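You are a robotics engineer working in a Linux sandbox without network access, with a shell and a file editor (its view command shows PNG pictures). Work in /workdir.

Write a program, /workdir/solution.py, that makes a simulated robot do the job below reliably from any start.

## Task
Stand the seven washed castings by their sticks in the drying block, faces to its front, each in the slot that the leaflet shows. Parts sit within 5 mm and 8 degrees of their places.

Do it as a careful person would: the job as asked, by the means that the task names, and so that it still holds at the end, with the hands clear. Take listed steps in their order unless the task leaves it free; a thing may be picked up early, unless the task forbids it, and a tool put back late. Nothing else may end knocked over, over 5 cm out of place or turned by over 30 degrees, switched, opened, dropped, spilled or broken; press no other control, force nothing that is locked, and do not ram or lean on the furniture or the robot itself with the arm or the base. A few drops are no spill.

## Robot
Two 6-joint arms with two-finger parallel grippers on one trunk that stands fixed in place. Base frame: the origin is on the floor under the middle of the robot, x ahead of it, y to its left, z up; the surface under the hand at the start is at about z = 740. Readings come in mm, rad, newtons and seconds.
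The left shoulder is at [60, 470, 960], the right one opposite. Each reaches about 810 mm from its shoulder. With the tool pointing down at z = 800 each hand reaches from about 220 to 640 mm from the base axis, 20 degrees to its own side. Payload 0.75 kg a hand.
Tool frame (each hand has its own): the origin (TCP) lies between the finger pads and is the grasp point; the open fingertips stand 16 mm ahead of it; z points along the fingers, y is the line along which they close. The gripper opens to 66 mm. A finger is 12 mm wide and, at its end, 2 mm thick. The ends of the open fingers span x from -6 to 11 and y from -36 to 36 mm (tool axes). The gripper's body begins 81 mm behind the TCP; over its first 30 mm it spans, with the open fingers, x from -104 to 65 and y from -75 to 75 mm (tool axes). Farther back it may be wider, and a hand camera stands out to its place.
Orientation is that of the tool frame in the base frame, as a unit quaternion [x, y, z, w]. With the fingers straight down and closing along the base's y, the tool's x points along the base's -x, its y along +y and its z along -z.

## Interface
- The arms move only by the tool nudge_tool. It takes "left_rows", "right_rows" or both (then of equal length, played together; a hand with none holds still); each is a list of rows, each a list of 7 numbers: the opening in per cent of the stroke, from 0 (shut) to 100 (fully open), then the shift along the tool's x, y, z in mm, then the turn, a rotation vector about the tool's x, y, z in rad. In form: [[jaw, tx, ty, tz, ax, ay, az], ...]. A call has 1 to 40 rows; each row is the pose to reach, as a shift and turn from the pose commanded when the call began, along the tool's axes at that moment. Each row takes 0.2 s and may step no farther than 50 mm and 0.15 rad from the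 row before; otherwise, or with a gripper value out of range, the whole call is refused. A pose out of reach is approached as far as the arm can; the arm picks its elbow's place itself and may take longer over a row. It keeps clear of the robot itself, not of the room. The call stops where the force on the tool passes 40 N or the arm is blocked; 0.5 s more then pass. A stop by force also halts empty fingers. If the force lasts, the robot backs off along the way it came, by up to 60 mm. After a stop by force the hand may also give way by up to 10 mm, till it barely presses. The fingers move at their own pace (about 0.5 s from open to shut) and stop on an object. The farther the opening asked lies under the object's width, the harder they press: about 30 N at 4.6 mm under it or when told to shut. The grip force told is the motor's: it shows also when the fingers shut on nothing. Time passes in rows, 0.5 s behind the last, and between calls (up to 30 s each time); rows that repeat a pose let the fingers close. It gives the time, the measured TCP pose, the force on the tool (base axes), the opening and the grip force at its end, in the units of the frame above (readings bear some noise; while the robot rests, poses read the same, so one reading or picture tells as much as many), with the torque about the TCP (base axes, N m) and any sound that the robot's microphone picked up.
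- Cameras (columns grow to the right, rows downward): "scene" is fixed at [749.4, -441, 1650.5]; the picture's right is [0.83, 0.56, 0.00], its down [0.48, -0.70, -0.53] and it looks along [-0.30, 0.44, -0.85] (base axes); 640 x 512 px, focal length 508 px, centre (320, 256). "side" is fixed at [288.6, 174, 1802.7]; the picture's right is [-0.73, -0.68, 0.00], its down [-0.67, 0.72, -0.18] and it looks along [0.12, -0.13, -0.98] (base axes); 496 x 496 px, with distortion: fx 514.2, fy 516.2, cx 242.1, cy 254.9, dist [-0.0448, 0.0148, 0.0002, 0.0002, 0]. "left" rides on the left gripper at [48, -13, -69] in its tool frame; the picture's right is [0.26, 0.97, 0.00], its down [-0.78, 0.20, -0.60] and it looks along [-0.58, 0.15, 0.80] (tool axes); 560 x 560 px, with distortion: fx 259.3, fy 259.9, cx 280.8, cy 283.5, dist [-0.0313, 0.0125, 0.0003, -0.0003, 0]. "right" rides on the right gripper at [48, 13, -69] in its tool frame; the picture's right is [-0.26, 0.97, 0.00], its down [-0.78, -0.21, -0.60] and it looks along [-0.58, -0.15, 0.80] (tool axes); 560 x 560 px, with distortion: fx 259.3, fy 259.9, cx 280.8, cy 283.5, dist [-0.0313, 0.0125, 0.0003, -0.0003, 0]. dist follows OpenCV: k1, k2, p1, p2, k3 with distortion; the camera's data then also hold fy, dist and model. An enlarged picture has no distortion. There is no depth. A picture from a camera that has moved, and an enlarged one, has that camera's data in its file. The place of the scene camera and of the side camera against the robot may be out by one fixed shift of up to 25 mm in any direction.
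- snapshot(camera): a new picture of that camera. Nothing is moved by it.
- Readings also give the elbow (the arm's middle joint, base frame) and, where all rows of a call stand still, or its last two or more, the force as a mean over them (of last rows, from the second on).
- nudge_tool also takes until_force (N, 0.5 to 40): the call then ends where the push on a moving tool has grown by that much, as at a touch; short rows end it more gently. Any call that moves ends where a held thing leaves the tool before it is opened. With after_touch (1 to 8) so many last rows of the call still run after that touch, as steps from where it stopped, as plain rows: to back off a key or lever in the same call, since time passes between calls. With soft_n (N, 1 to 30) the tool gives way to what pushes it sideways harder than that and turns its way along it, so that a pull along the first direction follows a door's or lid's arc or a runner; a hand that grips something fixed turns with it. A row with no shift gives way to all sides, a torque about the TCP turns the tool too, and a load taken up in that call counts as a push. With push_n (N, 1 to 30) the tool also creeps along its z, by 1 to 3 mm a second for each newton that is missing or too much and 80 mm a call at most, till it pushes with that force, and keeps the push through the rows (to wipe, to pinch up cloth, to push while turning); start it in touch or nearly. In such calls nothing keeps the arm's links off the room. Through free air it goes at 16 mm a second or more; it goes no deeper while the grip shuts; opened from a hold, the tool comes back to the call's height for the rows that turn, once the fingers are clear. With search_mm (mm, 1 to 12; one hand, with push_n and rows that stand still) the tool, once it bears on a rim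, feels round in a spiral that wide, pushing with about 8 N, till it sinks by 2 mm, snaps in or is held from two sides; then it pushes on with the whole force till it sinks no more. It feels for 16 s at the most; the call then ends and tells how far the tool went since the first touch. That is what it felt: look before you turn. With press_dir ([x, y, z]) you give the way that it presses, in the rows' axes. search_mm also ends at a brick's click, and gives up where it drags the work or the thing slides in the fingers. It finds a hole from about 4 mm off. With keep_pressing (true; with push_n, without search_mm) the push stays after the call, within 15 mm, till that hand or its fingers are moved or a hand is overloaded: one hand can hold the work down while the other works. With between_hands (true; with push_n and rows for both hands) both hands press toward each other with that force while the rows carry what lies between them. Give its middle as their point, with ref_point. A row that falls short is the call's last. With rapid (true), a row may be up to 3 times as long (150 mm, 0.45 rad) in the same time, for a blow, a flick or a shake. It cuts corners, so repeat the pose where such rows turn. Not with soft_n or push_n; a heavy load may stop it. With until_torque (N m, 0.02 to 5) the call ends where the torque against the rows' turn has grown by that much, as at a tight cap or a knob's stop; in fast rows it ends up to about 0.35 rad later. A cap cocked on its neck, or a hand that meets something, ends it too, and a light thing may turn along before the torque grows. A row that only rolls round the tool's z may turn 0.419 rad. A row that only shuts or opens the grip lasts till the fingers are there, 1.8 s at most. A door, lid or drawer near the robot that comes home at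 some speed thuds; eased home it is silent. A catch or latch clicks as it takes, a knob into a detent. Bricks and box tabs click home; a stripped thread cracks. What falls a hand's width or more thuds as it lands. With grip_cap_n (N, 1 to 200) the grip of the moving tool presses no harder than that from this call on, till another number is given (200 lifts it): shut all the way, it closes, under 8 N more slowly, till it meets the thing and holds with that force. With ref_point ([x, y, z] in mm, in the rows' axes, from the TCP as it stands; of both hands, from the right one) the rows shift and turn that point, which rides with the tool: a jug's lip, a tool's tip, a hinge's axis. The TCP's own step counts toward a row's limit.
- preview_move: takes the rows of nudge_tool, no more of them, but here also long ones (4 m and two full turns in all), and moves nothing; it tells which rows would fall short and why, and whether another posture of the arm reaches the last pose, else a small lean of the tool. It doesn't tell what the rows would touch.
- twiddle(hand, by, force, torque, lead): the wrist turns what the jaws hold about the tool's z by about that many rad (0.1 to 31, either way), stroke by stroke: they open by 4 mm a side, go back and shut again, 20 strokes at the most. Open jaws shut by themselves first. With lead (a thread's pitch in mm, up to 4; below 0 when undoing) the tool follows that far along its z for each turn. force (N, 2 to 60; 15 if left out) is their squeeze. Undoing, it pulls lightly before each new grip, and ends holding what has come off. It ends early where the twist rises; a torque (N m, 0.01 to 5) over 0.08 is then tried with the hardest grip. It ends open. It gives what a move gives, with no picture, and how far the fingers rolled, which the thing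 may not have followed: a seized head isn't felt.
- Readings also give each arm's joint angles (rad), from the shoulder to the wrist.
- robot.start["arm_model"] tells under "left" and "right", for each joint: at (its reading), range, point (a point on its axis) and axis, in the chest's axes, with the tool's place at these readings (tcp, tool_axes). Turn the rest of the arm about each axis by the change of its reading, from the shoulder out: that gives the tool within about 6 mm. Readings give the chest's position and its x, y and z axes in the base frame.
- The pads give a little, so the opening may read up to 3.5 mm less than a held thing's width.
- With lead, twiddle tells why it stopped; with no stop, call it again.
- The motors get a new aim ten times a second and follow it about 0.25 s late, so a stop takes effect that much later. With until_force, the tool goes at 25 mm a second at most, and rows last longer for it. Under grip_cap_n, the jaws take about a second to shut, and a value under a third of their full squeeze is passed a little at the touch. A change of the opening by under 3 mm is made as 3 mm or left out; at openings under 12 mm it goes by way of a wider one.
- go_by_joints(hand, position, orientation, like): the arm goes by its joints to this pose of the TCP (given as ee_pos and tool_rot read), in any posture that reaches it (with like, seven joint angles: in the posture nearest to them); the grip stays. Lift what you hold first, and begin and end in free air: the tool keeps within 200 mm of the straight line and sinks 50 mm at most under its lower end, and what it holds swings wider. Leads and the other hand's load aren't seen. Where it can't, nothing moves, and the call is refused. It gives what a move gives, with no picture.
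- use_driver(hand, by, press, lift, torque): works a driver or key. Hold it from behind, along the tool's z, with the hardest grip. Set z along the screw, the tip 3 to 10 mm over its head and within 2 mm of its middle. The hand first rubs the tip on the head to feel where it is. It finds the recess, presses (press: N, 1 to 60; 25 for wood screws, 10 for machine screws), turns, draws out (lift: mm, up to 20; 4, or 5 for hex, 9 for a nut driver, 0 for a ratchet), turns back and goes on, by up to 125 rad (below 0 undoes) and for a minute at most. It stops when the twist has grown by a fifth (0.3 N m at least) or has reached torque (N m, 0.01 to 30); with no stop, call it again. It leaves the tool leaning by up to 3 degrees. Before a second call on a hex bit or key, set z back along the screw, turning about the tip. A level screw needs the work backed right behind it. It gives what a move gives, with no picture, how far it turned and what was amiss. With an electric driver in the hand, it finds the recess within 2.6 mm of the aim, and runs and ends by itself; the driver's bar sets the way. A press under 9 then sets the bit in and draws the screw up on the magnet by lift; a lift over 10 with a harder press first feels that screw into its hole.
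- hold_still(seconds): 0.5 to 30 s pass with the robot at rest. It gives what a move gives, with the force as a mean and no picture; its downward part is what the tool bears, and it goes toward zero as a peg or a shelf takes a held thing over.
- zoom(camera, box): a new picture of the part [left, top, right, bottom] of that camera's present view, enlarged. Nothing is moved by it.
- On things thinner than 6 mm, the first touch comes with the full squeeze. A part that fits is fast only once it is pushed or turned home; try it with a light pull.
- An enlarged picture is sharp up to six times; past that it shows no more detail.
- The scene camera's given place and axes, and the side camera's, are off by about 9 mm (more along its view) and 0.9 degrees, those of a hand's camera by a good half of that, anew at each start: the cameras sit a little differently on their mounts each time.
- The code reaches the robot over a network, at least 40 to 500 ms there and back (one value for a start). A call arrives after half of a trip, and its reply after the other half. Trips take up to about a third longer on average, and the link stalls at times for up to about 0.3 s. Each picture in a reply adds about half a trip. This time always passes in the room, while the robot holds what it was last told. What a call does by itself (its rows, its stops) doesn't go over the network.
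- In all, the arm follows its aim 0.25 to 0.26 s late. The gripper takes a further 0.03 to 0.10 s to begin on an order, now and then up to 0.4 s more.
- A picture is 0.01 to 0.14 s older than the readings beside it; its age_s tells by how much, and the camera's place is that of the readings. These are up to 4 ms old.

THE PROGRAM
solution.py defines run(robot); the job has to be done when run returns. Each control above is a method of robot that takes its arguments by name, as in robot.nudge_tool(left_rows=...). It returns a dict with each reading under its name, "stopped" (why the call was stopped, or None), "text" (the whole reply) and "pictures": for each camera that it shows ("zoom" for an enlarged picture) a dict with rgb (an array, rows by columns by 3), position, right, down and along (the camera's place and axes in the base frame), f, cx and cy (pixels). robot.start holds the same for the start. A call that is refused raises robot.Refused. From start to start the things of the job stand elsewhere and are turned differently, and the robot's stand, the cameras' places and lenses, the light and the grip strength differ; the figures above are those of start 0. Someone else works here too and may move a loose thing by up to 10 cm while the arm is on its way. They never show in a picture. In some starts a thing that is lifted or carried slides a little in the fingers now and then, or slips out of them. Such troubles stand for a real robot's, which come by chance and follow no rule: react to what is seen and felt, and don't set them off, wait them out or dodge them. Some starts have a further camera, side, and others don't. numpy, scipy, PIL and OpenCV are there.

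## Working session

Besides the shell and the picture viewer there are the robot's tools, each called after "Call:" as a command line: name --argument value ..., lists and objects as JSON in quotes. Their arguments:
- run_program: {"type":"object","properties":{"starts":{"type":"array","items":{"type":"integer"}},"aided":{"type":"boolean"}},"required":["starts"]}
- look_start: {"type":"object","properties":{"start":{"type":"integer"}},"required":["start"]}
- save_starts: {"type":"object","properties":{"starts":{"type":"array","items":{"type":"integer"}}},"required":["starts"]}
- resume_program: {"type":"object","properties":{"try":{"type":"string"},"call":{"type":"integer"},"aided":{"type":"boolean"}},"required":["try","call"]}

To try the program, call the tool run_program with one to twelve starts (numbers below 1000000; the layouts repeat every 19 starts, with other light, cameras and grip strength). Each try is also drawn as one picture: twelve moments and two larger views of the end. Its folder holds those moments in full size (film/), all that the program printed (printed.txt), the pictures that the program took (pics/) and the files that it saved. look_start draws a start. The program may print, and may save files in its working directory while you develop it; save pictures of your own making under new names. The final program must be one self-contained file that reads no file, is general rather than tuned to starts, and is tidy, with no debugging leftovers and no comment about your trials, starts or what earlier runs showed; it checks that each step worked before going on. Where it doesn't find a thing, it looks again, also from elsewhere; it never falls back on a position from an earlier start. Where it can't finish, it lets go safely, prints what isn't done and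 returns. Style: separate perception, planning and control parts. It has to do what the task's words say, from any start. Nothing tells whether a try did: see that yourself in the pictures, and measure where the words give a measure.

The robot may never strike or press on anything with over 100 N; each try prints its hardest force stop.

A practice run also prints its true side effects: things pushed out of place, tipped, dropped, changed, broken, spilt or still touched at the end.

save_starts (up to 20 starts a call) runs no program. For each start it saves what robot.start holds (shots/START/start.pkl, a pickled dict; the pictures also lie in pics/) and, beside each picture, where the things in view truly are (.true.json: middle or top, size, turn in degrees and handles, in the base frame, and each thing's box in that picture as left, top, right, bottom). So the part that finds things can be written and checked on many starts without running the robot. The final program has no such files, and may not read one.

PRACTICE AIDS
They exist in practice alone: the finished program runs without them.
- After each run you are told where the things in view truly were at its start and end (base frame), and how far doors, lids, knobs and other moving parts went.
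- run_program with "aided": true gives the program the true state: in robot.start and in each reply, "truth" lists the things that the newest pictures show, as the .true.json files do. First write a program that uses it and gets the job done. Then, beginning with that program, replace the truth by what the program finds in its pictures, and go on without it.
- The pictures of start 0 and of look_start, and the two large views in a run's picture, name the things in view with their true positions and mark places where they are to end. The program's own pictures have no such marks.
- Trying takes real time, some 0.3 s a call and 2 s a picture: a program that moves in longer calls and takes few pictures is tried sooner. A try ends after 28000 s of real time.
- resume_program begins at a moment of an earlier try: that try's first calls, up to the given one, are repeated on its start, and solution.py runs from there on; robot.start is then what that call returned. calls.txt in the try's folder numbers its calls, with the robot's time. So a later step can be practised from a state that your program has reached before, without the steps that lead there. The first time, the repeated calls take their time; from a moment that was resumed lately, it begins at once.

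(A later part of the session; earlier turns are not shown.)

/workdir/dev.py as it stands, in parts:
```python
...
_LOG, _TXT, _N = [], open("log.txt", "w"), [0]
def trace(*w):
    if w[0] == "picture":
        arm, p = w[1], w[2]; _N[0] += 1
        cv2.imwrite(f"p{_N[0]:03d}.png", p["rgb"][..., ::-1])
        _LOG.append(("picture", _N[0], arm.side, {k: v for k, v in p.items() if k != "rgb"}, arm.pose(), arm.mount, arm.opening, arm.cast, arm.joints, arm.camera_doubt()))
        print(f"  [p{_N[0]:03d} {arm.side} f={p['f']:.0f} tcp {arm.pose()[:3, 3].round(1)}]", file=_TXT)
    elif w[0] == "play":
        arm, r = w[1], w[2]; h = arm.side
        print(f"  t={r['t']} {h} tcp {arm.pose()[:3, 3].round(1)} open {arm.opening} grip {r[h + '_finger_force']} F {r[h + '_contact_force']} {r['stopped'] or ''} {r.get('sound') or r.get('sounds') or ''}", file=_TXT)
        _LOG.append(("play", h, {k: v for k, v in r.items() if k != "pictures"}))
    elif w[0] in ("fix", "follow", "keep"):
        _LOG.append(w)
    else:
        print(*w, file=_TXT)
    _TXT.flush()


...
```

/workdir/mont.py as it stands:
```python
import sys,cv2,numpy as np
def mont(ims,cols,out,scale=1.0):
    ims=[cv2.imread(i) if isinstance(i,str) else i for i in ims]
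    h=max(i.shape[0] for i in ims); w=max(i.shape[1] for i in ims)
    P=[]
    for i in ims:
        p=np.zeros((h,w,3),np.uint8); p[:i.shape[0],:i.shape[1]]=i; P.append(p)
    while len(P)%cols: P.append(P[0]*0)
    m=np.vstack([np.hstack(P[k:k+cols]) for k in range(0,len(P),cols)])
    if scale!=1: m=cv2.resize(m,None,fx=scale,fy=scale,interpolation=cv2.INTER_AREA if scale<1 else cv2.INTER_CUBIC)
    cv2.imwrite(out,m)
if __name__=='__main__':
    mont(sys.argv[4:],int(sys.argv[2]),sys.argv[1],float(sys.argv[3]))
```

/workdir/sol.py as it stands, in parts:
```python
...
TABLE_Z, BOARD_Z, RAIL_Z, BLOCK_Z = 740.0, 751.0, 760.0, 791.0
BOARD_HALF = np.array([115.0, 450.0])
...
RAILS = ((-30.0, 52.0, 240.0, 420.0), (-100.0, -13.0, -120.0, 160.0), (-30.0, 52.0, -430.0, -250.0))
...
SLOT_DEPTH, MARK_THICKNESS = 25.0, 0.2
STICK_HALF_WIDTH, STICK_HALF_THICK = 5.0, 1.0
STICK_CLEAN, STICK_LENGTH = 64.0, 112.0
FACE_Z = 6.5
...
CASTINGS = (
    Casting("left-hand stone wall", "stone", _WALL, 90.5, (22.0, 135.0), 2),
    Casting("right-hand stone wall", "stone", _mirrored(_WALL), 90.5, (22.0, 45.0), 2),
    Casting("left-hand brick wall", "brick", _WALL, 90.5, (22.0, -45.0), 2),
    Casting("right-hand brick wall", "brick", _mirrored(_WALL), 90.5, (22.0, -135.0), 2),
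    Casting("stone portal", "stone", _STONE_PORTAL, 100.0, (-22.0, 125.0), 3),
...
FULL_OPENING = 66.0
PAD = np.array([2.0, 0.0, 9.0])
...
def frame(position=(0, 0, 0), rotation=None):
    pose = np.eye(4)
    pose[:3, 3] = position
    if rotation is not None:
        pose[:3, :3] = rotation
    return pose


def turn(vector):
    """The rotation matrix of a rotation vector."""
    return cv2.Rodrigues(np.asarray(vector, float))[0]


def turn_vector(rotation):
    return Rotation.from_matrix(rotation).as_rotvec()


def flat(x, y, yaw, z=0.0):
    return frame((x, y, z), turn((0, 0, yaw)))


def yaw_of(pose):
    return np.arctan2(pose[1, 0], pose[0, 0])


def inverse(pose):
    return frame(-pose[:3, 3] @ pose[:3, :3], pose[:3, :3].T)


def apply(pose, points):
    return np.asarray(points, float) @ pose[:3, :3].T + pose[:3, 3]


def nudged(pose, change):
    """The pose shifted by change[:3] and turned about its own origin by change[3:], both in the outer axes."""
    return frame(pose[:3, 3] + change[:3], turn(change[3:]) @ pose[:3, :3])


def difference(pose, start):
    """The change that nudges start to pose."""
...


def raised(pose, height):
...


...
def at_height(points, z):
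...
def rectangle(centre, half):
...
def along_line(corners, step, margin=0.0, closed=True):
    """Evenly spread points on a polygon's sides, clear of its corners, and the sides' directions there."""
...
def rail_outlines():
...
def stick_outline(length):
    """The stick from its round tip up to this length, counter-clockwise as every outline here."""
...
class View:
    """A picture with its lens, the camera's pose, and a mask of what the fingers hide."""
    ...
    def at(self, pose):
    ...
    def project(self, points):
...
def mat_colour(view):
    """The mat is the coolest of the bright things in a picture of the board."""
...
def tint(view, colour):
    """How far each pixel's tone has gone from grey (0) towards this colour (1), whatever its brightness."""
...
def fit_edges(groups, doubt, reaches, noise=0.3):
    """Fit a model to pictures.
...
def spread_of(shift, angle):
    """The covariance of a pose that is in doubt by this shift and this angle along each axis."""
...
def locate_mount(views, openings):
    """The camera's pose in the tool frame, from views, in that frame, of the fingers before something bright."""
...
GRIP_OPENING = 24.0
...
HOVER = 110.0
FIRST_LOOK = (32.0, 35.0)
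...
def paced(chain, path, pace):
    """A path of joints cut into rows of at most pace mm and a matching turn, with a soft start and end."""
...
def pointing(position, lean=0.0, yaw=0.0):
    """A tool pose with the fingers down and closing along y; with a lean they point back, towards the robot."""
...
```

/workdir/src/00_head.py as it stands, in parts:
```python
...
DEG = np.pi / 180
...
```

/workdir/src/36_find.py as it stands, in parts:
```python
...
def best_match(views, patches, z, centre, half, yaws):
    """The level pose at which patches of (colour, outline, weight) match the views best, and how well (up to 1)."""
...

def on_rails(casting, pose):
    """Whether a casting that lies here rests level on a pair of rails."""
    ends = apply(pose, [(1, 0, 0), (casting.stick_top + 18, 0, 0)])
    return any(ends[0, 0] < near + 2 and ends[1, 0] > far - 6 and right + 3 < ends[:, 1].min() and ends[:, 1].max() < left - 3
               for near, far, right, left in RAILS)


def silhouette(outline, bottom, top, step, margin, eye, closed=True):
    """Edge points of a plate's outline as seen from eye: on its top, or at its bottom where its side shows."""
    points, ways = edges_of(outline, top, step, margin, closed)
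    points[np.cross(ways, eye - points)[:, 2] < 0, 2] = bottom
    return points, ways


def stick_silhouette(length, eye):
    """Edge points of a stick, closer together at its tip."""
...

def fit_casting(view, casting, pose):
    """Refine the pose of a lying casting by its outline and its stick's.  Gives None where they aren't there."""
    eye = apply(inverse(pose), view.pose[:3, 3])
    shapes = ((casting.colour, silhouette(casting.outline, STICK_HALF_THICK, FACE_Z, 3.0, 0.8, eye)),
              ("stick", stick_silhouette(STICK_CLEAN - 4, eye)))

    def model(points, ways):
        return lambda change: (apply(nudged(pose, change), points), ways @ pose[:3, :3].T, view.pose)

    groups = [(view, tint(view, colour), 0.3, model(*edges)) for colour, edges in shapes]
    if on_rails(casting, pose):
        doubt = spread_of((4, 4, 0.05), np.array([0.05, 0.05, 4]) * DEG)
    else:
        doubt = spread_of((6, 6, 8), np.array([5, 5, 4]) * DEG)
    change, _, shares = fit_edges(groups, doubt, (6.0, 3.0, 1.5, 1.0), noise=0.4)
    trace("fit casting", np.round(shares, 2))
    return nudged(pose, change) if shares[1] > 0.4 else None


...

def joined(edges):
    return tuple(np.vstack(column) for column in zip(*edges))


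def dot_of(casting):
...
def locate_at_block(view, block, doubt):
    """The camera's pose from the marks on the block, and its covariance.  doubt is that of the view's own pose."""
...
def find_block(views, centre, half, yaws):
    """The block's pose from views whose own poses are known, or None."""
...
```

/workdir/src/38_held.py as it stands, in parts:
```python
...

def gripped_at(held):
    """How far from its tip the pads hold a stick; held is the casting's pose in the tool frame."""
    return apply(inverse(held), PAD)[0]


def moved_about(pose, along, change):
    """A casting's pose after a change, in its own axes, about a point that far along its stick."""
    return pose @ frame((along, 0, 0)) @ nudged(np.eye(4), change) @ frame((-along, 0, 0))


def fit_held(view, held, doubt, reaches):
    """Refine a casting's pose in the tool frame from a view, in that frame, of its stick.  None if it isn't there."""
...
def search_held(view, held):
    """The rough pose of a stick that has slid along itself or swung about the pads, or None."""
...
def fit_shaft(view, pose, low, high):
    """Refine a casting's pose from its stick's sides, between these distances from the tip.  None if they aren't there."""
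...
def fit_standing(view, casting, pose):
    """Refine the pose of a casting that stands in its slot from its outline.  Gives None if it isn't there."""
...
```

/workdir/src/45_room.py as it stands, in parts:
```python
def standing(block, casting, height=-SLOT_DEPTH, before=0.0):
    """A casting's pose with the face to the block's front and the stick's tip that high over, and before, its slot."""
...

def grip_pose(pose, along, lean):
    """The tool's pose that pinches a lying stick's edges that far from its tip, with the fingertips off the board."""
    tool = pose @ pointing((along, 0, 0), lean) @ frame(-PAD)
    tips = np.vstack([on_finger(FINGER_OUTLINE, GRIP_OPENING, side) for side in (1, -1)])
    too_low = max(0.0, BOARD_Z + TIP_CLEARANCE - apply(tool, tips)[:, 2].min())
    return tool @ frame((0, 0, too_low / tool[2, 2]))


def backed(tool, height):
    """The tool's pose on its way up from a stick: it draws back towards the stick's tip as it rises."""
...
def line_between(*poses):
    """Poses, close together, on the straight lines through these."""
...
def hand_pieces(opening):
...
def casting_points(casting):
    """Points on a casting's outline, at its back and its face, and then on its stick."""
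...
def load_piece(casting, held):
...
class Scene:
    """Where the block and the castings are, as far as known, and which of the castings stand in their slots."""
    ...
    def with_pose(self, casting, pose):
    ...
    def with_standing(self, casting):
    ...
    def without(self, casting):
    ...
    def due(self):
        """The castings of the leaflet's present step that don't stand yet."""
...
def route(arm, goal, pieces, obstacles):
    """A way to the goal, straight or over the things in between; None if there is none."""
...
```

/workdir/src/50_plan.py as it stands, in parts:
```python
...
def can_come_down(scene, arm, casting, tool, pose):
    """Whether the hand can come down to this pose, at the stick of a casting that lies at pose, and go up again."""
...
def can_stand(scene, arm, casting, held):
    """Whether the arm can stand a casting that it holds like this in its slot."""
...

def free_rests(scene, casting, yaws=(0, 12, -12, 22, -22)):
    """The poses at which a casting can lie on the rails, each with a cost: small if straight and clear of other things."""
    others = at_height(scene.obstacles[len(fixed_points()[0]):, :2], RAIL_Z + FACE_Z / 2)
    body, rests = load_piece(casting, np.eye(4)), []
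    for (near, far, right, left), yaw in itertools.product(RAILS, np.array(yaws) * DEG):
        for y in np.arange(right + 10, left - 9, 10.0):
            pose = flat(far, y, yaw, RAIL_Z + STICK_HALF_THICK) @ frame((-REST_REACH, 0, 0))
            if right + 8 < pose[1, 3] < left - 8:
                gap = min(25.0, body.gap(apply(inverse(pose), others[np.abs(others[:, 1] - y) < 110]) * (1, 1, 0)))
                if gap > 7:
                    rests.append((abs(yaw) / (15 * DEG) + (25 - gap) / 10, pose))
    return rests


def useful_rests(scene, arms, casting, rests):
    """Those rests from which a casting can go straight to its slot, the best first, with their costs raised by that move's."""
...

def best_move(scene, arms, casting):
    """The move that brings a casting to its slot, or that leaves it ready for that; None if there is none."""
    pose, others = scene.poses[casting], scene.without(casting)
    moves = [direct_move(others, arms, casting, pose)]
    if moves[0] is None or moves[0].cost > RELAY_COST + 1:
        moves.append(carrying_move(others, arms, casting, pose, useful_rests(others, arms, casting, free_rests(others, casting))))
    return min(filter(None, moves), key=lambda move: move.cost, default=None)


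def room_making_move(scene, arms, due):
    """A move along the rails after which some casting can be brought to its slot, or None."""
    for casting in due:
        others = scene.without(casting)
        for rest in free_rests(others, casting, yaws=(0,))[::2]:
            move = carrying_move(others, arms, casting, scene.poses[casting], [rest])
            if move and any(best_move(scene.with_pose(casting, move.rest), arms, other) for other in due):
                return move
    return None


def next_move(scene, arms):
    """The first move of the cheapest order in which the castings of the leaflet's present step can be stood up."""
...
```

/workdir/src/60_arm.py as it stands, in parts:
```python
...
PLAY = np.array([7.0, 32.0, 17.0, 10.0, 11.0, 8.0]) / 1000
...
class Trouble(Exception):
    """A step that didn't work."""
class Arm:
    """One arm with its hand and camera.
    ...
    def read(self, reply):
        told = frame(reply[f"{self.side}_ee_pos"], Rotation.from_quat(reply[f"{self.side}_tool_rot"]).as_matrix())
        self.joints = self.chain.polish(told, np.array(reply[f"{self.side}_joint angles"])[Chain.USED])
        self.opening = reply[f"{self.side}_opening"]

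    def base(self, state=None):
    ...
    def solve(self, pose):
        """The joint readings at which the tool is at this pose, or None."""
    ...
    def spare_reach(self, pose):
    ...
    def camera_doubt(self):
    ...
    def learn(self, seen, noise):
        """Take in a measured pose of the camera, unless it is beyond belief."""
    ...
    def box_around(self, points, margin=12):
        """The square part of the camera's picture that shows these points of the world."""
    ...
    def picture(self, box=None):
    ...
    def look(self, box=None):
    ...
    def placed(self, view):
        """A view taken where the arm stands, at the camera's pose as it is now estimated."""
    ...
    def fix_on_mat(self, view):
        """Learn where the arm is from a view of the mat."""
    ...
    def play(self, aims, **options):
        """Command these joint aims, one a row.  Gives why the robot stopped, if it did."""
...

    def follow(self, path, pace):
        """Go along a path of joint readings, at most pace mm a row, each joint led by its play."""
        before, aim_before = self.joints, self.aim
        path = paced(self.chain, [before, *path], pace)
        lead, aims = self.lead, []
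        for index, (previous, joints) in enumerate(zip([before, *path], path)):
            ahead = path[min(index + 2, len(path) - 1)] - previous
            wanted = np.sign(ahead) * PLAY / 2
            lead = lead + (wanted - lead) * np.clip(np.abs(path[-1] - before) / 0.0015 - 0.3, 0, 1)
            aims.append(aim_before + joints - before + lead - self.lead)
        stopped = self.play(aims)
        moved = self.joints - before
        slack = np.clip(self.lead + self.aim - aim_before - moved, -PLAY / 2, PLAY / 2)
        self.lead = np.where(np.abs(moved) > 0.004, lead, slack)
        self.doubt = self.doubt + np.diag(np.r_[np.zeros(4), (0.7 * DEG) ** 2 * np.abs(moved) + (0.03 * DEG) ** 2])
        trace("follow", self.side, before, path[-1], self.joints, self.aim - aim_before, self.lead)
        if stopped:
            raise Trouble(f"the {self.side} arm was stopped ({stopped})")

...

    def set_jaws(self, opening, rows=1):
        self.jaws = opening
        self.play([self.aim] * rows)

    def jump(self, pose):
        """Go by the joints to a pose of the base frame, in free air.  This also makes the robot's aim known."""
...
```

```bash
cd /workdir && python - <<'E'
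def sub(p,a,b,n=1):
    s=open(p).read(); assert a in s,(p,a); open(p,'w').write(s.replace(a,b,n))
p='src/45_room.py'
sub(p,'''def grip_pose(pose, along, lean):
    """The tool's pose that pinches a lying stick's edges that far from its tip, with the fingertips off the board."""
    tool = pose @ pointing((along, 0, 0), lean) @ frame(-PAD)''','''def lean_of(held):
    """The tool's lean at which a casting that is held like this lies level."""
    return np.arctan2(-held[2, 0], -held[0, 0])


def grip_pose(pose, along, lean, pad=PAD):
    """The tool's pose that pinches a lying stick's edges that far from its tip, with the fingertips off the board."""
    tool = pose @ pointing((along, 0, 0), lean) @ frame(-pad)''')
p='src/50_plan.py'
sub(p,'''            if right + 8 < pose[1, 3] < left - 8:
''','''            inside = min(y - right, left - y, pose[1, 3] - right, left - pose[1, 3], 25.0)
            if inside > 8:
''')
sub(p,"rests.append((abs(yaw) / (15 * DEG) + (25 - gap) / 10, pose))","rests.append((abs(yaw) / (15 * DEG) + (25 - gap) / 10 + (25 - inside) / 20 + abs(y - near_y) / 800, pose))")
sub(p,"def free_rests(scene, casting, yaws=","def free_rests(scene, casting, near_y, yaws=")
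sub(p,"free_rests(others, casting))))","free_rests(others, casting, pose[1, 3]))))")
sub(p,"free_rests(others, casting, yaws=(0,))","free_rests(others, casting, 0.0, yaws=(0,))")
sub(p,'''def best_move(''','''def way_down(scene, arms, arm, casting, held, rest=None):
    """Where, and with which pose of the tool, an arm can lay down a casting that it holds like this; or None."""
    rests = sorted(free_rests(scene, casting, arm.pose()[1, 3], yaws=(0,)), key=lambda rated: rated[0])
    choices = itertools.chain([] if rest is None else [(0, rest)], useful_rests(scene, arms, casting, rests), rests)
    along, level = gripped_at(held), np.clip(lean_of(held), -40 * DEG, 30 * DEG)
    for (_, pose), tilt in itertools.product(choices, (0, -10, 10, -20)):
        tool = grip_pose(pose, along, level + tilt * DEG, apply(held, (along, 0, 0)))
        if can_come_down(scene, arm, casting, tool, pose):
            return pose, tool
    return None


def best_move(''')

p='src/36_find.py'
s=open(p).read()
i,j=s.index('def on_rails'),s.index('def silhouette')
s=s[:i]+'''def on_rails(pose):
    """Whether a casting that lies here rests level on a pair of rails."""
    ends = apply(pose, [(1, 0, 0), (STICK_LENGTH - 6, 0, 0)])
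    return any(ends[0, 0] < near and ends[1, 0] > far - 4 and right + 3 < ends[:, 1].min() and ends[:, 1].max() < left - 3
               for near, far, right, left in RAILS)


def ground_height(points):
    """The height of the table, the board or a rail under these points."""
    heights = np.where((np.abs(points[:, :2]) < BOARD_HALF).all(axis=1), BOARD_Z, TABLE_Z)
    for outline in rail_outlines():
        heights[((points[:, :2] > outline[0]) & (points[:, :2] < outline[2])).all(axis=1)] = RAIL_Z
    return heights


def resting(casting, pose):
    """The pose in which a casting comes to rest, face up, at this place and heading."""
    level = flat(*pose[:2, 3], yaw_of(pose))
    under = np.vstack([at_height(along_line(casting.outline, 3.0)[0], STICK_HALF_THICK),
                       at_height(along_line(stick_outline(STICK_LENGTH), 3.0)[0], -STICK_HALF_THICK)])
    moments = cv2.moments(np.float32(casting.outline))
    height, pitch, roll = linprog([1, moments["m10"] / moments["m00"] - 2, 0], -np.c_[np.ones(len(under)), under[:, :2]],
                                  under[:, 2] - ground_height(apply(level, under)), bounds=(None, None)).x
    return level @ frame((0, 0, height), turn((np.arcsin(roll), -np.arcsin(pitch), 0)))


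'''+s[j:]
i,j=s.index('def fit_casting'),s.index('def joined')
s=s[:i]+'''def fit_casting(views, casting, pose):
    """Refine the pose of a lying casting by its outline and its stick's.  Gives None where they aren't there."""
    for reaches in ((7.0, 3.5), (3.0, 1.5, 1.0)):
        pose = resting(casting, pose)

        def model(view, points, ways):
            return lambda change: (apply(moved_about(pose, 50, change), points), ways @ pose[:3, :3].T, view.pose)

        groups = []
        for view in views:
            eye = apply(inverse(pose), view.pose[:3, 3])
            outline = silhouette(casting.outline, STICK_HALF_THICK, FACE_Z, 3.0, 0.8, eye)
            groups += [(view, tint(view, casting.colour), 0.3, model(view, *outline)),
                       (view, tint(view, "stick"), 0.3, model(view, *stick_silhouette(STICK_CLEAN - 4, eye)))]
        freedom = 0.02 if on_rails(pose) else 1.0
        doubt = spread_of((4, 4, 2 * freedom), np.array([2 * freedom, 2 * freedom, 4]) * DEG)
        change, _, shares = fit_edges(groups, doubt, reaches, noise=0.4)
        pose = moved_about(pose, 50, change)
    trace("fit casting", pose[:3, 3].round(1), (turn_vector(pose[:3, :3]) / DEG).round(1), np.round(shares, 2))
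    return pose if shares[-1] > 0.4 else None


def match_casting(views, casting, centre, half, yaws):
    """How well a casting, face up with its stick's tip within half of centre, matches the views at best, and where."""
    patches = [(casting.colour, casting.outline, 0.55), ("stick", stick_outline(STICK_CLEAN), 0.35),
               ("wash", rectangle((casting.stick_top - 9, 0), np.array([8, STICK_HALF_WIDTH])), 0.1)]
    score, pose = best_match(views, patches, RAIL_Z + 3, centre, half, yaws)
    trace("match", casting.name, round(score, 2), pose[:2, 3], round(yaw_of(pose) / DEG))
    return score, resting(casting, pose)


def without_things(view, things):
    """A view in which things, each given by points of its hull, count as unseen."""
    view = view.at(view.pose)
    view.clear = view.clear.copy()
    for points in things:
        cv2.fillConvexPoly(view.clear, cv2.convexHull(np.int32(view.project(points))), 0)
    return view


def find_castings(views, castings):
    """The poses of those of these castings that the views show lying, the surest taken first."""
    found = {}
    for yaws, least in ((np.arange(-24, 25, 4), 0.58), (np.arange(0, 360, 5), 0.42)):
        matches = {}
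        while len(found) < len(castings):
            for casting in set(castings) - set(found) - set(matches):
                matches[casting] = match_casting(views, casting, (0, 0), BOARD_HALF + (110, 80), yaws * DEG)
            casting = max(matches, key=lambda casting: matches[casting][0])
            score, pose = matches.pop(casting)
            if score < least:
                break
            found[casting] = pose
            views = [without_things(view, [apply(pose, at_height(casting.outline, FACE_Z)),
                                           apply(pose, at_height(stick_outline(casting.stick_top), 0.0))]) for view in views]
            matches = {other: match for other, match in matches.items() if np.linalg.norm(match[1][:2, 3] - pose[:2, 3]) > 60}
    return found


'''+s[j:]
open(p,'w').write(s)

p='src/60_arm.py'
s=open(p).read()
i,j=s.index('    def follow('),s.index('    def set_jaws')
s=s[:i]+'''    def command(self, aims, lead):
        """Play these aims, keep count of where each joint stands in its play, and complain of a stop."""
        before, aim_before = self.joints, self.aim
        stopped = self.play(aims)
        moved = self.joints - before
        slack = np.clip(self.lead + self.aim - aim_before - moved, -PLAY / 2, PLAY / 2)
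        self.lead = slack if lead is None else np.where(np.abs(moved) > 0.008, lead, slack)
        self.doubt = self.doubt + np.diag(np.r_[np.zeros(4), (0.7 * DEG) ** 2 * np.abs(moved) + (0.02 * DEG) ** 2])
        if stopped:
            raise Trouble(f"the {self.side} arm was stopped: {stopped}")

    def follow(self, path, pace):
        """Go along a path of joint readings, at most pace mm a row, each joint led by its play."""
        before = self.joints
        path = paced(self.chain, [before, *path], pace)
        lead, aims = self.lead, []
        for index, (previous, joints) in enumerate(zip([before, *path], path)):
            ahead = path[min(index + 2, len(path) - 1)] - previous
            lead = lead + (np.sign(ahead) * PLAY / 2 - lead) * np.clip(np.abs(path[-1] - before) / 0.006 - 0.3, 0, 1)
            aims.append(self.aim + joints - before + lead - self.lead)
        self.command(aims, lead)

    def travel(self, poses, pace=30.0):
        """Go through these poses by the joints."""
        path = [self.solve(pose) for pose in poses]
        if any(joints is None for joints in path):
            raise Trouble(f"the {self.side} arm can't reach that far")
        self.follow(path, pace)

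    def slide(self, *poses, pace=10.0):
        """Go straight through these poses."""
        self.travel(line_between(self.pose(), *poses), pace)

    def creep(self, change, point):
        """Move the aim by a small change of pose about a point of the tool.  The joints' play may swallow it."""
        goal = self.solve(nudged(self.pose() @ frame(point), change) @ frame(-point))
        if goal is None:
            raise Trouble(f"the {self.side} arm can't reach that far")
        self.command([self.aim + goal - self.joints], None)

    def steer(self, goal, point, tolerance):
        """Creep till a point of the tool is within tolerance (x, y, z) of where it is at the goal."""
        for _ in range(16):
            error = difference(goal @ frame(point), self.pose() @ frame(point))
            trace("steer", error[:3], error[3:] / DEG)
            if (np.abs(error[:3]) < tolerance).all():
                return True
            self.creep(np.r_[np.clip(error[:3], -3, 3), 0.5 * error[3:]], point)
        return False

'''+s[j:]
s=s.replace('''        self.opening = reply[f"{self.side}_opening"]
''','''        self.opening = reply[f"{self.side}_opening"]
''')
s=s.replace('''    def set_jaws(self, opening, rows=1):''','''    def holds_something(self):
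        return self.jaws == 0 and self.opening > 0.5

    def set_jaws(self, opening, rows=1):''')
open(p,'w').write(s)
E
cat > src/70_job.py <<'E'


# ======================================================================================================
# The job
# ======================================================================================================

FINGER_BOX, MAT_BOX, PICK_BOX = [120, 110, 440, 430], [130, 0, 430, 300], [110, 20, 450, 360]
EDGE_GRIP = (7.0, 11.5)


class Job:
    def __init__(self, robot):
        self.arms = [Arm(robot, side) for side in ("left", "right")]
        self.scene = Scene(None, {})

    # ---- getting to know the arms and the board ----

    def prepare(self):
        """Find each camera's place on its hand, and each arm's place at the board."""
        for arm in self.arms:
            arm.jump(pointing((360, arm.sign * 380, 970), -20 * DEG))
        for arm in self.arms:
            views, openings = [], []
            for opening in (44, FULL_OPENING):
                arm.set_jaws(opening, 2)
                views.append(View(arm.picture(FINGER_BOX), arm.told_mount))
                openings.append(arm.opening)
            arm.mount = locate_mount(views, openings)
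            trace("mount", arm.mount[:3, 3])
            arm.follow([arm.chain.solve(pointing((370, arm.sign * 240, 950), 5 * DEG))], 30)
            view = arm.look(MAT_BOX)
            arm.cast = mat_colour(view)
            arm.fix_on_mat(view)
            self.park(arm)

    def park(self, arm):
        goal = arm.base() @ pointing((340, arm.sign * 400, 970))
        if np.linalg.norm(difference(goal, arm.pose())[:3]) > 30:
            self.go(arm, goal)

    def go(self, arm, goal, load=()):
        """Go to a pose by a way that is clear of the things."""
        if self.scene.block is None:
            return arm.slide(goal, pace=30)
        line = route(arm, goal, hand_pieces(FULL_OPENING if arm.jaws > GRIP_OPENING else GRIP_OPENING) + list(load), self.scene.obstacles)
        if line is None:
            raise Trouble(f"the {arm.side} arm finds no clear way")
        arm.travel(line)

    def survey(self):
        """Look the board over, and note where the block is and where the castings lie."""
        views = []
        for arm in self.arms:
            arm.jaws = FULL_OPENING
            for y in (380, 230, 80):
                while arm.spare_reach(pointing((-50, arm.sign * y, 940), 5 * DEG)) < 10:
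                    y += 20
                self.go(arm, pointing((-50, arm.sign * y, 940), 5 * DEG))
                arm.fix_on_mat(arm.look(MAT_BOX))
                views.append(arm.look())
            self.park(arm)
        block = find_block(views, (0, 0), np.array([200, 300]), np.arange(-20, 21, 2) * DEG)
        trace("block", block[:2, 3], yaw_of(block) / DEG)
        stood = {casting: standing(block, casting) for casting in self.scene.done}
        views = [without_things(view, [apply(pose, np.vstack(casting_points(casting))) for casting, pose in stood.items()]) for view in views]
        lying = find_castings(views, [casting for casting in CASTINGS if casting not in stood])
        self.scene = Scene(block, {**lying, **stood}, self.scene.done)

    # ---- taking a casting ----

    def take(self, move):
        """Pinch the stick and lift the casting.  Gives the casting's pose in the tool frame."""
        arm, casting, pose = move.arm, move.casting, self.scene.poses[move.casting]
        arm.jaws = GRIP_OPENING
        self.go(arm, backed(move.tool(pose), HOVER))
        views = []
        for height in (45, 14):
            arm.slide(backed(move.tool(pose), height), pace=15)
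            view = arm.look(PICK_BOX)
            arm.fix_on_mat(view)
            views.append(arm.placed(view))
            pose = fit_casting(views, casting, pose)
            if pose is None:
                raise Trouble(f"the {casting.name} isn't where it was")
        arm.slide(raised(move.tool(pose), 2), pace=5)
        arm.steer(move.tool(pose), PAD, (1.5, 1.0, 1.0))
        arm.set_jaws(0, 3)
        if not EDGE_GRIP[0] < arm.opening < EDGE_GRIP[1]:
            raise Trouble(f"the fingers missed the {casting.name}'s stick")
        tool = arm.pose()
        held = between_pads(inverse(tool) @ pose)
        self.scene = self.scene.without(casting)
        arm.slide(backed(tool, 18), pace=6)
        arm.slide(backed(tool, HOVER), pace=20)
        return self.check_hold(arm, held)

    def check_hold(self, arm, held):
        """Look how the stick lies in the fingers now."""
        if not arm.holds_something():
            raise Trouble("the casting fell")
        view = arm.look(arm.box_around(apply(arm.pose() @ held, [(-6, 0, 0), (gripped_at(held), 0, 0)]))).at(arm.mount)
        found = fit_held(view, held, HOLD_DOUBT, (2.5, 1.2, 0.6, 0.3))
        if found is None:
            view = arm.look().at(arm.mount)
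            found = search_held(view, held)
            trace("EVENT moved in hand", None if found is None else (gripped_at(found), lean_of(found) / DEG))
            if found is None:
                return moved_about(held, gripped_at(held), np.r_[0, 0, 0, 0, 85 * DEG, 0])
            finer = fit_held(view, found, HOLD_DOUBT, (2.5, 1.2, 0.6))
            found = found if finer is None else finer
        return found

    # ---- putting it down ----

    def lay_down(self, arm, casting, held, rest):
        """Lay the casting on the rails."""
        way = way_down(self.scene, self.arms, arm, casting, held, rest)
        if way is None:
            raise Trouble(f"there is no place to lay the {casting.name} down")
        rest, tool = way
        trace("lay down", rest[:3, 3], lean_of(held) / DEG, lean_of(inverse(tool) @ rest) / DEG)
        self.go(arm, backed(tool, HOVER), [load_piece(casting, held)])
        arm.fix_on_mat(arm.look(MAT_BOX))
        arm.slide(raised(tool, 45), pace=15)
        arm.slide(raised(tool, 4), pace=6)
        arm.steer(raised(tool, 0.5), PAD, (2.0, 2.0, 1.2))
        arm.set_jaws(GRIP_OPENING, 2)
        self.scene = self.scene.with_pose(casting, rest)
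        arm.slide(backed(tool, 18), backed(tool, HOVER), pace=15)

    def aim_at_slot(self, arm, casting, held, wide):
        """Look at the stick and the slot, and learn where both are.  Gives the casting's pose in the tool frame."""
        block = self.scene.block
        marks = apply(block, at_height([np.add(casting.slot, (-9, -12)), np.add(dot_of(casting), (-9, 9))], BLOCK_Z))
        view = arm.look(None if wide else arm.box_around(np.vstack([marks, apply(arm.pose() @ held, [(gripped_at(held) - 8, 0, 0)])])))
        found = fit_held(view.at(arm.mount), held, HOLD_DOUBT, (2.5, 1.2, 0.6, 0.3))
        if found is None:
            raise Trouble(f"the {casting.name} has moved in the fingers")
        shaft = apply(arm.pose() @ found, at_height(rectangle((35, 0), np.array([36, STICK_HALF_WIDTH + 1])), 0.0))
        fix = locate_at_block(without_things(view, [shaft]), block, arm.camera_doubt())
        if fix is None or not arm.learn(fix[0], fix[1] + spread_of(0.05, 0.02 * DEG)):
            raise Trouble("the block isn't where it was")
        return held if wide else found

    def sink(self, arm, casting, held):
        """Push the stick down from just over its slot.  Gives whether it went in."""
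        tip = held[:3, 3]
        lag, height = 0.0, apply(arm.pose(), tip)[2] - BLOCK_Z
        while height > 1.5 - SLOT_DEPTH:
            error = difference(standing(self.scene.block, casting, height), arm.pose() @ held)
            step = 2.0 if height > -5 else min(5.0, height + SLOT_DEPTH + 0.5)
            arm.creep(np.r_[np.clip(error[:2], -1.5, 1.5) * (height > -2), -step, 0, 0, 0], tip)
            before, height = height, apply(arm.pose(), tip)[2] - BLOCK_Z
            lag = max(0.0, lag + step - (before - height))
            trace("sink", round(height, 1), round(lag, 1), error[:2], error[3:] / DEG)
            if lag > (10 if height > -4 else 18):
                break
        return height < 5 - SLOT_DEPTH

    def stand(self, arm, casting, held):
        """Stand the casting in its slot and let go."""
        def tool(*stage):
            return standing(self.scene.block, casting, *stage) @ inverse(held)

        self.go(arm, tool(*FIRST_LOOK), [load_piece(casting, held)])
        self.aim_at_slot(arm, casting, held, wide=True)
        for attempt in range(4):
            arm.slide(tool(16), tool(9), pace=8)
            held = self.aim_at_slot(arm, casting, held, wide=False)
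            arm.steer(tool(3.5), held[:3, 3], (0.5, 1.2, 1.5))
            if self.sink(arm, casting, held):
                break
            trace("EVENT stall")
            arm.look()
            arm.slide(raised(arm.pose(), BLOCK_Z + 16 - apply(arm.pose(), held[:3, 3])[2]), pace=5)
        else:
            raise Trouble(f"the {casting.name}'s stick doesn't go into its slot")
        view = arm.look(arm.box_around(apply(standing(self.scene.block, casting), [(12, -15, 0), (12, 32, 0), (50, 0, 0)])))
        fix = locate_at_block(without_things(view, [apply(arm.pose() @ held, at_height(rectangle((50, 0), np.array([25, 6])), 0.0))]), self.scene.block, arm.camera_doubt())
        if fix is not None:
            trace("in slot", apply(inverse(standing(self.scene.block, casting)) @ arm.pose() @ held, [(0, 0, 0), (20, 0, 0)]).ravel(),
                  apply(inverse(standing(self.scene.block, casting)) @ fix[0] @ inverse(arm.mount) @ held, [(0, 0, 0), (20, 0, 0)]).ravel())
        if fit_shaft(view, arm.pose() @ held, SLOT_DEPTH + 2, gripped_at(held) - 4) is None:
            raise Trouble(f"the {casting.name}'s stick isn't in its slot")
        arm.set_jaws(GRIP_OPENING, 2)
        self.scene = self.scene.with_standing(casting)
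        arm.slide(arm.pose() @ frame((0, 0, -30)), pace=8)
        arm.jaws = 50
        arm.slide(nudged(arm.pose(), np.r_[-25, 0, 10, 0, 0, 0]), pace=15)
        fit_standing(arm.look(), casting, standing(self.scene.block, casting))
        arm.jaws = GRIP_OPENING

    # ---- the whole ----

    def carry_out(self, move):
        arm, casting = move.arm, move.casting
        trace("MOVE", CASTINGS.index(casting), arm.side, move.along, round(move.lean / DEG), None if move.rest is None else move.rest[:2, 3])
        for other in self.arms:
            if other is not arm:
                self.park(other)
        held = self.take(move)
        if move.rest is None and can_stand(self.scene, arm, casting, held):
            self.stand(arm, casting, held)
        else:
            self.lay_down(arm, casting, held, move.rest)

    def run(self):
        self.prepare()
        self.survey()
        for _ in range(16):
            if not self.scene.due():
                break
            move = next_move(self.scene, self.arms)
            if move is None:
                break
            try:
                self.carry_out(move)
            except Trouble as trouble:
                trace("EVENT", trouble)
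                if move.arm.holds_something() and move.casting not in self.scene.poses:
                    move.arm.look()
                    break
                move.arm.set_jaws(GRIP_OPENING)
                move.arm.slide(raised(move.arm.pose(), 40))
                self.park(move.arm)
                self.survey()
        for arm in self.arms:
            self.park(arm)
        for casting in CASTINGS:
            if casting not in self.scene.done:
                print(f"Not done: the {casting.name} doesn't stand in its slot.")


def run(robot):
    Job(robot).run()
E
python - <<'E'
def sub(p,a,b,n=1):
    s=open(p).read(); assert a in s,(p,a); open(p,'w').write(s.replace(a,b,n))
p='/workdir/src/38_held.py'
sub(p,'''def gripped_at(held):''','''HOLD_DOUBT = spread_of((2.0, 1.0, 0.5), np.array([0.5, 2.0, 1.5]) * DEG)


def gripped_at(held):''')
sub(p,'''def moved_about(''','''def between_pads(held):
    """A stick's pose in the tool frame once the closing pads have centred it and turned it square."""
    along = gripped_at(held)
    point = apply(held, (along, 0, 0)) * (1, 0, 1)
    return frame(point, pointing((0, 0, 0), lean_of(held))[:3, :3].T) @ frame((-along, 0, 0))


def moved_about(''')
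p='/workdir/dev.py'
sub(p,'''        print(*w, file=_TXT)
''','''        print(*w, file=_TXT)
        if str(w[0]).startswith("EVENT"): print(_N[0], *w)
''')
E
python build.py dev.py && python t_plan.py | head -3
```

```text
425 -5 7.6s 1r25/50 2l29/60 3r0/50>-390@0 3r25/50 0l-30/42>120@0 0l25/50 4l25/50 5l25/50 6r25/50
425 -55 6.6s 3r25/50 2l-10/50>0@0 2r25/50 1r25/50 0r-10/42>120@0 0l25/50 4l25/50 5l25/50 6r25/50
375 -55 6.1s 3r25/50 1r25/50 2r-10/50>-400@0 2r25/50 0r0/50>120@0 0l25/50 4l25/50 5l25/50 6r25/50Traceback (most recent call last):
  File "/workdir/t_plan.py", line 24, in <module>
    for b in ((425,-5),(425,-55),(375,-55),(375,-5),(425,45),(375,45),(475,-4),(376,-106),(425,-105),(475,45),(475,-55)): sim(*b)
                                                                                                                          ~~~^^^^
  File "/workdir/t_plan.py", line 22, in sim
    print(bx,by,f'{time.time()-t:.1f}s',' '.join(out),flush=True)
    ~~~~~^^^^^^^^^^^^^^^^^^^^^^^^^^^^^^^^^^^^^^^^^^^^^^^^^^^^^^^^
BrokenPipeError: [Errno 32] Broken pipe
Exception ignored on flushing sys.stdout:
BrokenPipeError: [Errno 32] Broken pipe
```

Call:
run_program --starts '[4]'

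```text
start 4: the program ran to its end; ended at 867 s after 510 calls; force stops 0; side effects: none; picture: runs/011_start4/film.png
truly, at the start (base frame, mm): drying block middle [443.0, -5.0, 771.0], turned -90.0 degrees; washed stone portal middle [379.0, 390.0, 764.0], turned -90.0 degrees; washed brick portal middle [376.0, 260.0, 764.0], turned -90.0 degrees; washed bridge face middle [376.0, -282.0, 764.0], turned -90.0 degrees; washed left-hand stone wall middle [327.0, -87.0, 764.0], turned -90.0 degrees; washed right-hand stone wall middle [383.0, -413.0, 764.0], turned -90.0 degrees; washed left-hand brick wall middle [327.0, 123.0, 764.0], turned -90.0 degrees; washed right-hand brick wall middle [327.0, 12.0, 764.0], turned -90.0 degrees; long work board middle [375.0, -5.0, 750.0], turned -90.0 degrees
truly, at the end (base frame, mm): drying block middle [443.0, -5.0, 771.0], turned -90.0 degrees; washed stone portal middle [379.0, 390.0, 764.0], turned -90.0 degrees; washed brick portal middle [376.0, 260.0, 764.0], turned -90.0 degrees; washed bridge face middle [376.0, -282.0, 764.0], turned -90.0 degrees; washed left-hand stone wall middle [327.0, -87.0, 764.0], turned -90.0 degrees; washed right-hand stone wall middle [460.0, 37.0, 831.0], turned -90.0 degrees; washed left-hand brick wall middle [327.0, 123.0, 764.0], turned -90.0 degrees; washed right-hand brick wall middle [327.0, 12.0, 764.0], turned -90.0 degrees; yellow plug middle [341.0, 608.0, 746.0], turned -91.0 degrees; red plug middle [293.0, 625.0, 746.0], turned -91.0 degrees; blue plug middle [341.0, 642.0, 746.0], turned -91.0 degrees; red lead middle [571.0, 624.0, 742.0]; white lead middle [571.0, 658.0, 742.0]; yellow lead middle [619.0, 607.0, 742.0]; blue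 lead middle [619.0, 641.0, 742.0]; green lead middle [571.0, 692.0, 742.0]
23 EVENT stall
29 EVENT the left-hand brick wall isn't where it was
43 EVENT the left-hand brick wall isn't where it was
57 EVENT the left-hand brick wall isn't where it was
71 EVENT the left-hand brick wall isn't where it was
85 EVENT the left-hand brick wall isn't where it was
98 EVENT the left-hand brick wall isn't where it was
111 EVENT the left-hand brick wall isn't where it was
125 EVENT the left-hand brick wall isn't where it was
138 EVENT the left-hand brick wall isn't where it was
152 EVENT the left-hand brick wall isn't where it was
165 EVENT the left-hand brick wall isn't where it was
179 EVENT the left-hand brick wall isn't where it was
192 EVENT the left-hand brick wall isn't where it was
205 EVENT the left-hand brick wall isn't where it was
219 EVENT the left-hand brick wall isn't where it was
Not done: the left-hand stone wall doesn't stand in its slot.
Not done: the left-hand brick wall doesn't stand in its slot.
Not done: the right-hand brick wall doesn't stand in its slot.
Not done: the stone portal doesn't stand in its slot.
Not done: the brick portal doesn't stand in its slot.
Not done: the bridge face doesn't stand in its slot.
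```

```bash
cd /workdir && sed -n '/^MOVE/,$p' runs/011_start4/log.txt | head -130 | cut -c1-150 | sed 's/open.*F//'; python mont.py v/m.png 4 0.6 runs/011_start4/p0{20,21,22,23,24,25,26,27,28,29}.png
```

```text
MOVE 1 right 50 25 None
  t=63.5 right tcp [ -50.3 -405.1  879.9]  [-5.3, -0.6, -0.5]  
  t=65.8 right tcp [ -14.  -406.7  813.4]  [-5.1, -0.2, 1.6]  
  [p019 right f=419 tcp [ -13.5 -406.8  812.9]]
learn right [ 1.42 -0.19  2.35  0.04 -0.48 -0.25] 0 [1.38 1.31 0.54 0.44 0.51 0.16]
fit casting [ -56.8 -405.2  761. ] [-0. -0.  0.] [0.58 0.9 ]
  t=68.3 right tcp [  -1.6 -404.5  783.1]  [-3.5, 0.1, 2.0]  
  [p020 right f=419 tcp [  -1.2 -404.3  783. ]]
learn right [ 0.32 -0.3  -0.24 -0.11  0.11 -0.04] 2 [1.04 1.1  0.55 0.44 0.49 0.18]
fit casting [ -56.7 -405.1  761. ] [-0. -0. -0.] [0.58 0.9  0.51 0.89]
  t=70.8 right tcp [  -0.3 -404.5  771.2]  [-4.3, -0.8, 1.8]  
steer [-0.37 -0.64 -1.83] [-0.21  0.01 -0.16]
  t=71.7 right tcp [  -0.8 -404.9  769.4]  [-3.2, 0.1, 1.2]  
steer [ 0.18 -0.25 -0.06] [-0.22 -0.11 -0.18]
  t=73.2 right tcp [   0.3 -404.7  769.3]  [-3.3, -0.9, 3.3]  
  t=75.2 right tcp [  -0.9 -405.2  786.1]  [0.3, 0.5, -3.0]  
  t=77.5 right tcp [ -51.8 -403.9  880.9]  [5.0, 0.0, -1.8]  
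  [p021 right f=751 tcp [ -51.8 -403.7  881. ]]
held [-0.15  0.36 -0.07  0.54 -0.35 -0.38] [0.97 0.9 ]
  t=83.9 right tcp [ 45.5  44.7 876.8]  [-2.5, -7.3, 1.6]  
  [p022 right f=259 tcp [ 45.3  45.3 876.2]]
held [-0.28 -0.09 -0.5   0.25 -0.57  0.03] [0.94 1.  ]
block marks [-0.4 -2.7 -2.2] 3.7206292
block shares [1.   0.97 1.  ]
learn right [ 2.07 -2.03 -3.88 -0.93  0.08 -0.15] 1 [0.08 0.16 0.15 0.03 0.05 0.06]
  t=87.0 right tcp [ 82.8  46.7 858.1]  [-0.7, -1.0, 1.6]  
  [p023 right f=616 tcp [ 82.7  47.2 857. ]]
held [-0.33 -0.07 -0.27  0.41 -0.61  0.01] [0.97 1.  ]
block marks [ 0.97 -0.08 -0.07] 1.578861
block shares [1. 1. 1.]
learn right [ 0.33  0.38  0.41  0.   -0.07 -0.08] 0 [0.4  1.38 0.54 0.33 0.22 0.67]
steer [-2.03 -2.93 -5.46] [-0.44  0.79 -0.85]
  t=88.5 right tcp [ 82.2  47.4 858.1]  [1.7, 0.5, 0.4]  
steer [-1.32 -2.98 -5.99] [-0.45  0.78 -0.65]
  t=89.5 right tcp [ 81.2  44.3 855.1]  [-0.2, -1.0, 0.8]  
steer [ 0.18  0.59 -2.89] [-0.1   0.28 -0.15]
  t=90.4 right tcp [ 80.6  43.5 850.9]  [-1.8, -5.0, 1.5]  
steer [0.99 1.7  1.38] [ 0.25  0.12 -0.09]
  t=91.3 right tcp [ 80.8  45.1 851.2]  [-2.8, -7.4, 1.9]  
steer [ 0.91 -0.1   1.09] [ 0.   -0.02 -0.08]
  t=92.2 right tcp [ 80.9  45.5 851.4]  [-3.0, -8.4, 0.7]  
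steer [ 0.78 -0.4   0.85] [ 0.16 -0.01 -0.09]
  t=93.2 right tcp [ 81.1  45.6 851.5]  [-4.0, -7.0, 1.8]  
steer [ 0.57 -0.48  0.74] [ 0.16 -0.01 -0.09]
  t=94.1 right tcp [ 81.3  45.7 851.5]  [0.7, 2.2, 0.8]  
steer [ 0.39 -0.53  0.76] [ 0.23 -0.01 -0.18]
  t=95.0 right tcp [ 81.3  45.5 851.2]  [0.2, 1.5, 0.5]  
sink 2.6 1.7 [ 0.39 -0.53] [ 0.23 -0.01 -0.18]
  t=95.9 right tcp [ 82.   45.1 850.6]  [0.6, 3.4, 0.4]  
sink 1.9 3.1 [ 0.45 -0.35] [ 0.17 -0.11 -0.08]
  t=96.8 right tcp [ 82.   44.8 849.4]  [1.1, 3.3, 1.3]  
sink 0.8 3.9 [-0.3  -0.26] [-0.15  0.02 -0.05]
  t=97.8 right tcp [ 82.1  44.9 849.1]  [0.1, -0.3, 1.8]  
sink 0.5 5.6 [-0.3  -0.05] [-0.22  0.01  0.04]
  t=98.7 right tcp [ 82.3  45.1 848.9]  [0.1, 1.7, 0.9]  
sink 0.3 7.4 [-0.45 -0.27] [-0.31  0.   -0.03]
  t=99.6 right tcp [ 82.2  44.7 847.9]  [1.3, 1.2, 2.7]  
sink -0.7 8.4 [-0.7  -0.57] [-0.47  0.09 -0.02]
  t=100.5 right tcp [ 82.4  44.5 847.4]  [1.8, 3.9, 3.1]  
sink -1.2 10.0 [-0.79 -0.23] [-0.54  0.24  0.05]
  t=101.5 right tcp [ 82.5  44.4 847.2]  [0.8, -0.6, 4.6]  
sink -1.4 11.8 [-1.31 -0.1 ] [-0.56  0.57  0.01]
EVENT stall
  [p024 right f=259 tcp [ 82.4  44.5 846.1]]
  t=103.8 right tcp [ 81.1  40.2 851.3]  [3.5, 6.4, -3.1]  
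  t=105.5 right tcp [ 83.6  47.7 866.8]  [2.2, 3.2, -1.8]  
  [p025 right f=536 tcp [ 83.4  48.3 865.9]]
held [-0.03 -0.05 -0.2   0.39 -0.68 -0.62] [0.94 1.  ]
block marks [-3.6   1.5   2.14] 1.644316
block shares [1. 1. 1.]
learn right [-0.19  0.59 -0.32 -0.1  -0.03 -0.12] 0 [0.37 1.41 0.57 0.36 0.22 0.64]
steer [ -3.14  -5.11 -13.51] [-1.58  1.46 -0.71]
  t=107.0 right tcp [ 82.3  48.1 865.4]  [4.1, 7.4, -2.9]  
steer [ -1.91  -4.51 -13.23] [-1.46  1.18 -0.54]
  t=107.9 right tcp [ 80.9  46.2 862.8]  [3.7, 6.2, -3.0]  
steer [  0.2   -1.87 -10.48] [-0.81  0.4  -0.21]
  t=108.8 right tcp [ 80.3  44.5 862.8]  [1.2, 2.2, -2.1]  
steer [  0.96   0.34 -10.41] [-0.28  0.27  0.02]
  t=109.7 right tcp [ 80.3  44.6 863. ]  [-0.1, -1.5, -0.6]  
steer [  0.95   0.25 -10.62] [-0.28  0.27  0.02]
  t=110.7 right tcp [ 80.2  44.7 863.3]  [-2.1, -5.0, 1.3]  
steer [  1.08   0.03 -10.9 ] [-0.37  0.27 -0.05]
  t=111.6 right tcp [ 80.9  48.2 868.8]  [-2.9, -7.4, 0.9]  
steer [  0.49  -3.98 -16.4 ] [-0.96  0.12 -0.04]
  t=112.5 right tcp [ 82.4  47.3 868.8]  [1.0, 3.3, 0.3]  
steer [ -1.13  -3.04 -16.43] [-0.91  0.22  0.12]
  t=113.5 right tcp [ 81.2  44.6 863.1]  [1.8, 2.7, -0.1]  
steer [  0.4    0.38 -10.74] [-0.19 -0.07 -0.03]
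  t=114.4 right tcp [ 81.5  44.7 860.8]  [0.2, 0.7, 1.1]  
steer [ 0.15  0.32 -8.41] [-0.09 -0.11 -0.42]
  t=115.4 right tcp [ 81.7  43.2 858.7]  [-3.5, -8.2, 2.0]  
steer [-0.12  2.19 -6.27] [ 0.22 -0.   -0.1 ]
  t=116.3 right tcp [ 82.3  45.1 855.8]  [-3.8, -7.7, 1.3]  
steer [-0.93  0.17 -3.44] [0.15 0.17 0.01]
  t=117.2 right tcp [ 82.8  45.  854. ]  [-3.3, -6.8, 1.4]  
steer [-1.23  0.43 -1.6 ] [0.25 0.02 0.08]
  t=118.1 right tcp [ 82.9  45.2 854. ]  [-1.1, -3.5, 1.4]  
steer [-1.49 -0.42 -1.6 ] [-0.45  0.15  0.28]
  t=119.1 right tcp [ 82.6  45.6 853.9]  [0.4, 1.2, -0.3]  
steer [-1.34 -0.95 -1.58] [-0.59  0.32  0.47]
  t=120.0 right tcp [ 81.1  45.2 852.2]  [1.8, 1.9, 1.8]  
steer [ 0.09 -0.4   0.16] [-0.45  0.3   0.4 ]
  t=120.9 right tcp [ 80.5  45.4 850.6]  [1.6, 0.8, 1.3]  
sink 1.9 0.4 [ 0.09 -0.4 ] [-0.45  0.3   0.4 ]
  t=121.8 right tcp [ 80.4  45.2 849.2]  [0.6, 0.2, 1.9]  
sink 0.5 1.0 [ 0.86 -0.51] [-0.32  0.13  0.2 ]
  t=122.8 right tcp [ 80.4  45.8 848.7]  [0.1, 1.2, 2.7]  
sink -0.0 2.5 [ 1.06 -0.45] [-0.35  0.1   0.01]
  t=123.7 right tcp [ 80.9  46.3 848.6]  [-0.4, 1.9, 2.3]  
sink -0.2 4.4 [ 0.93 -1.1 ] [-0.45  0.19 -0.07]
  t=124.6 right tcp [ 82.6  43.9 845.1]  [1.3, 3.2, 2.9]  
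sink -3.7 2.9 [ 0.35 -1.7 ] [-0.51  0.32 -0.41]
  t=125.5 right tcp [ 82.5  43.9 844.5]  [0.4, -0.4, 2.2]  
sink -4.2 4.3 [-1.3   0.71] [-0.47  0.28 -0.31]
  t=126.4 right tcp [ 82.6  44.3 842.9]  [0.3, 1.5, 3.4]  
sink -5.8 4.7 [-1.27  0.53] [-0.63  0.27 -0.28]
  t=127.3 right tcp [ 82.6  44.5 837.4]  [0.1, 0.5, 2.5]  
sink -11.3 4.2 [-1.39  0.01] [-0.79  0.35 -0.28]
  t=128.3 right tcp [ 82.1  44.4 832.6]  [0.8, -0.8, 3.5]  
sink -16.2 4.4 [-1.4  -0.19] [-0.74  0.37 -0.42]
  t=129.2 right tcp [ 82.2  44.4 828.9]  [2.0, 1.8, 3.9]  
sink -19.8 5.7 [-0.83 -0.11] [-0.78  0.32 -0.64]
  t=130.2 right tcp [ 82.2  44.6 824.2]  [-2.9, -4.8, 7.4]  
sink -24.5 6.1 [-1.   -0.29] [-0.94  0.39 -0.66]
  [p026 right f=906 tcp [ 81.9  44.8 823.6]]
block marks [-3.07  0.36  1.03] 0.54603124
shaft [-0.    0.03  0.01  0.    0.18  0.27] [1.]
  t=132.1 right tcp [ 81.2  42.3 814.8]  [-1.6, -4.5, 2.2]  
  t=134.0 right tcp [ 52.2  39.7 818.8]  [4.4, 7.8, -3.6]  
  t=135.5 right tcp [ 27.8  40.2 829.2]  [2.4, 7.2, -2.7]  
```

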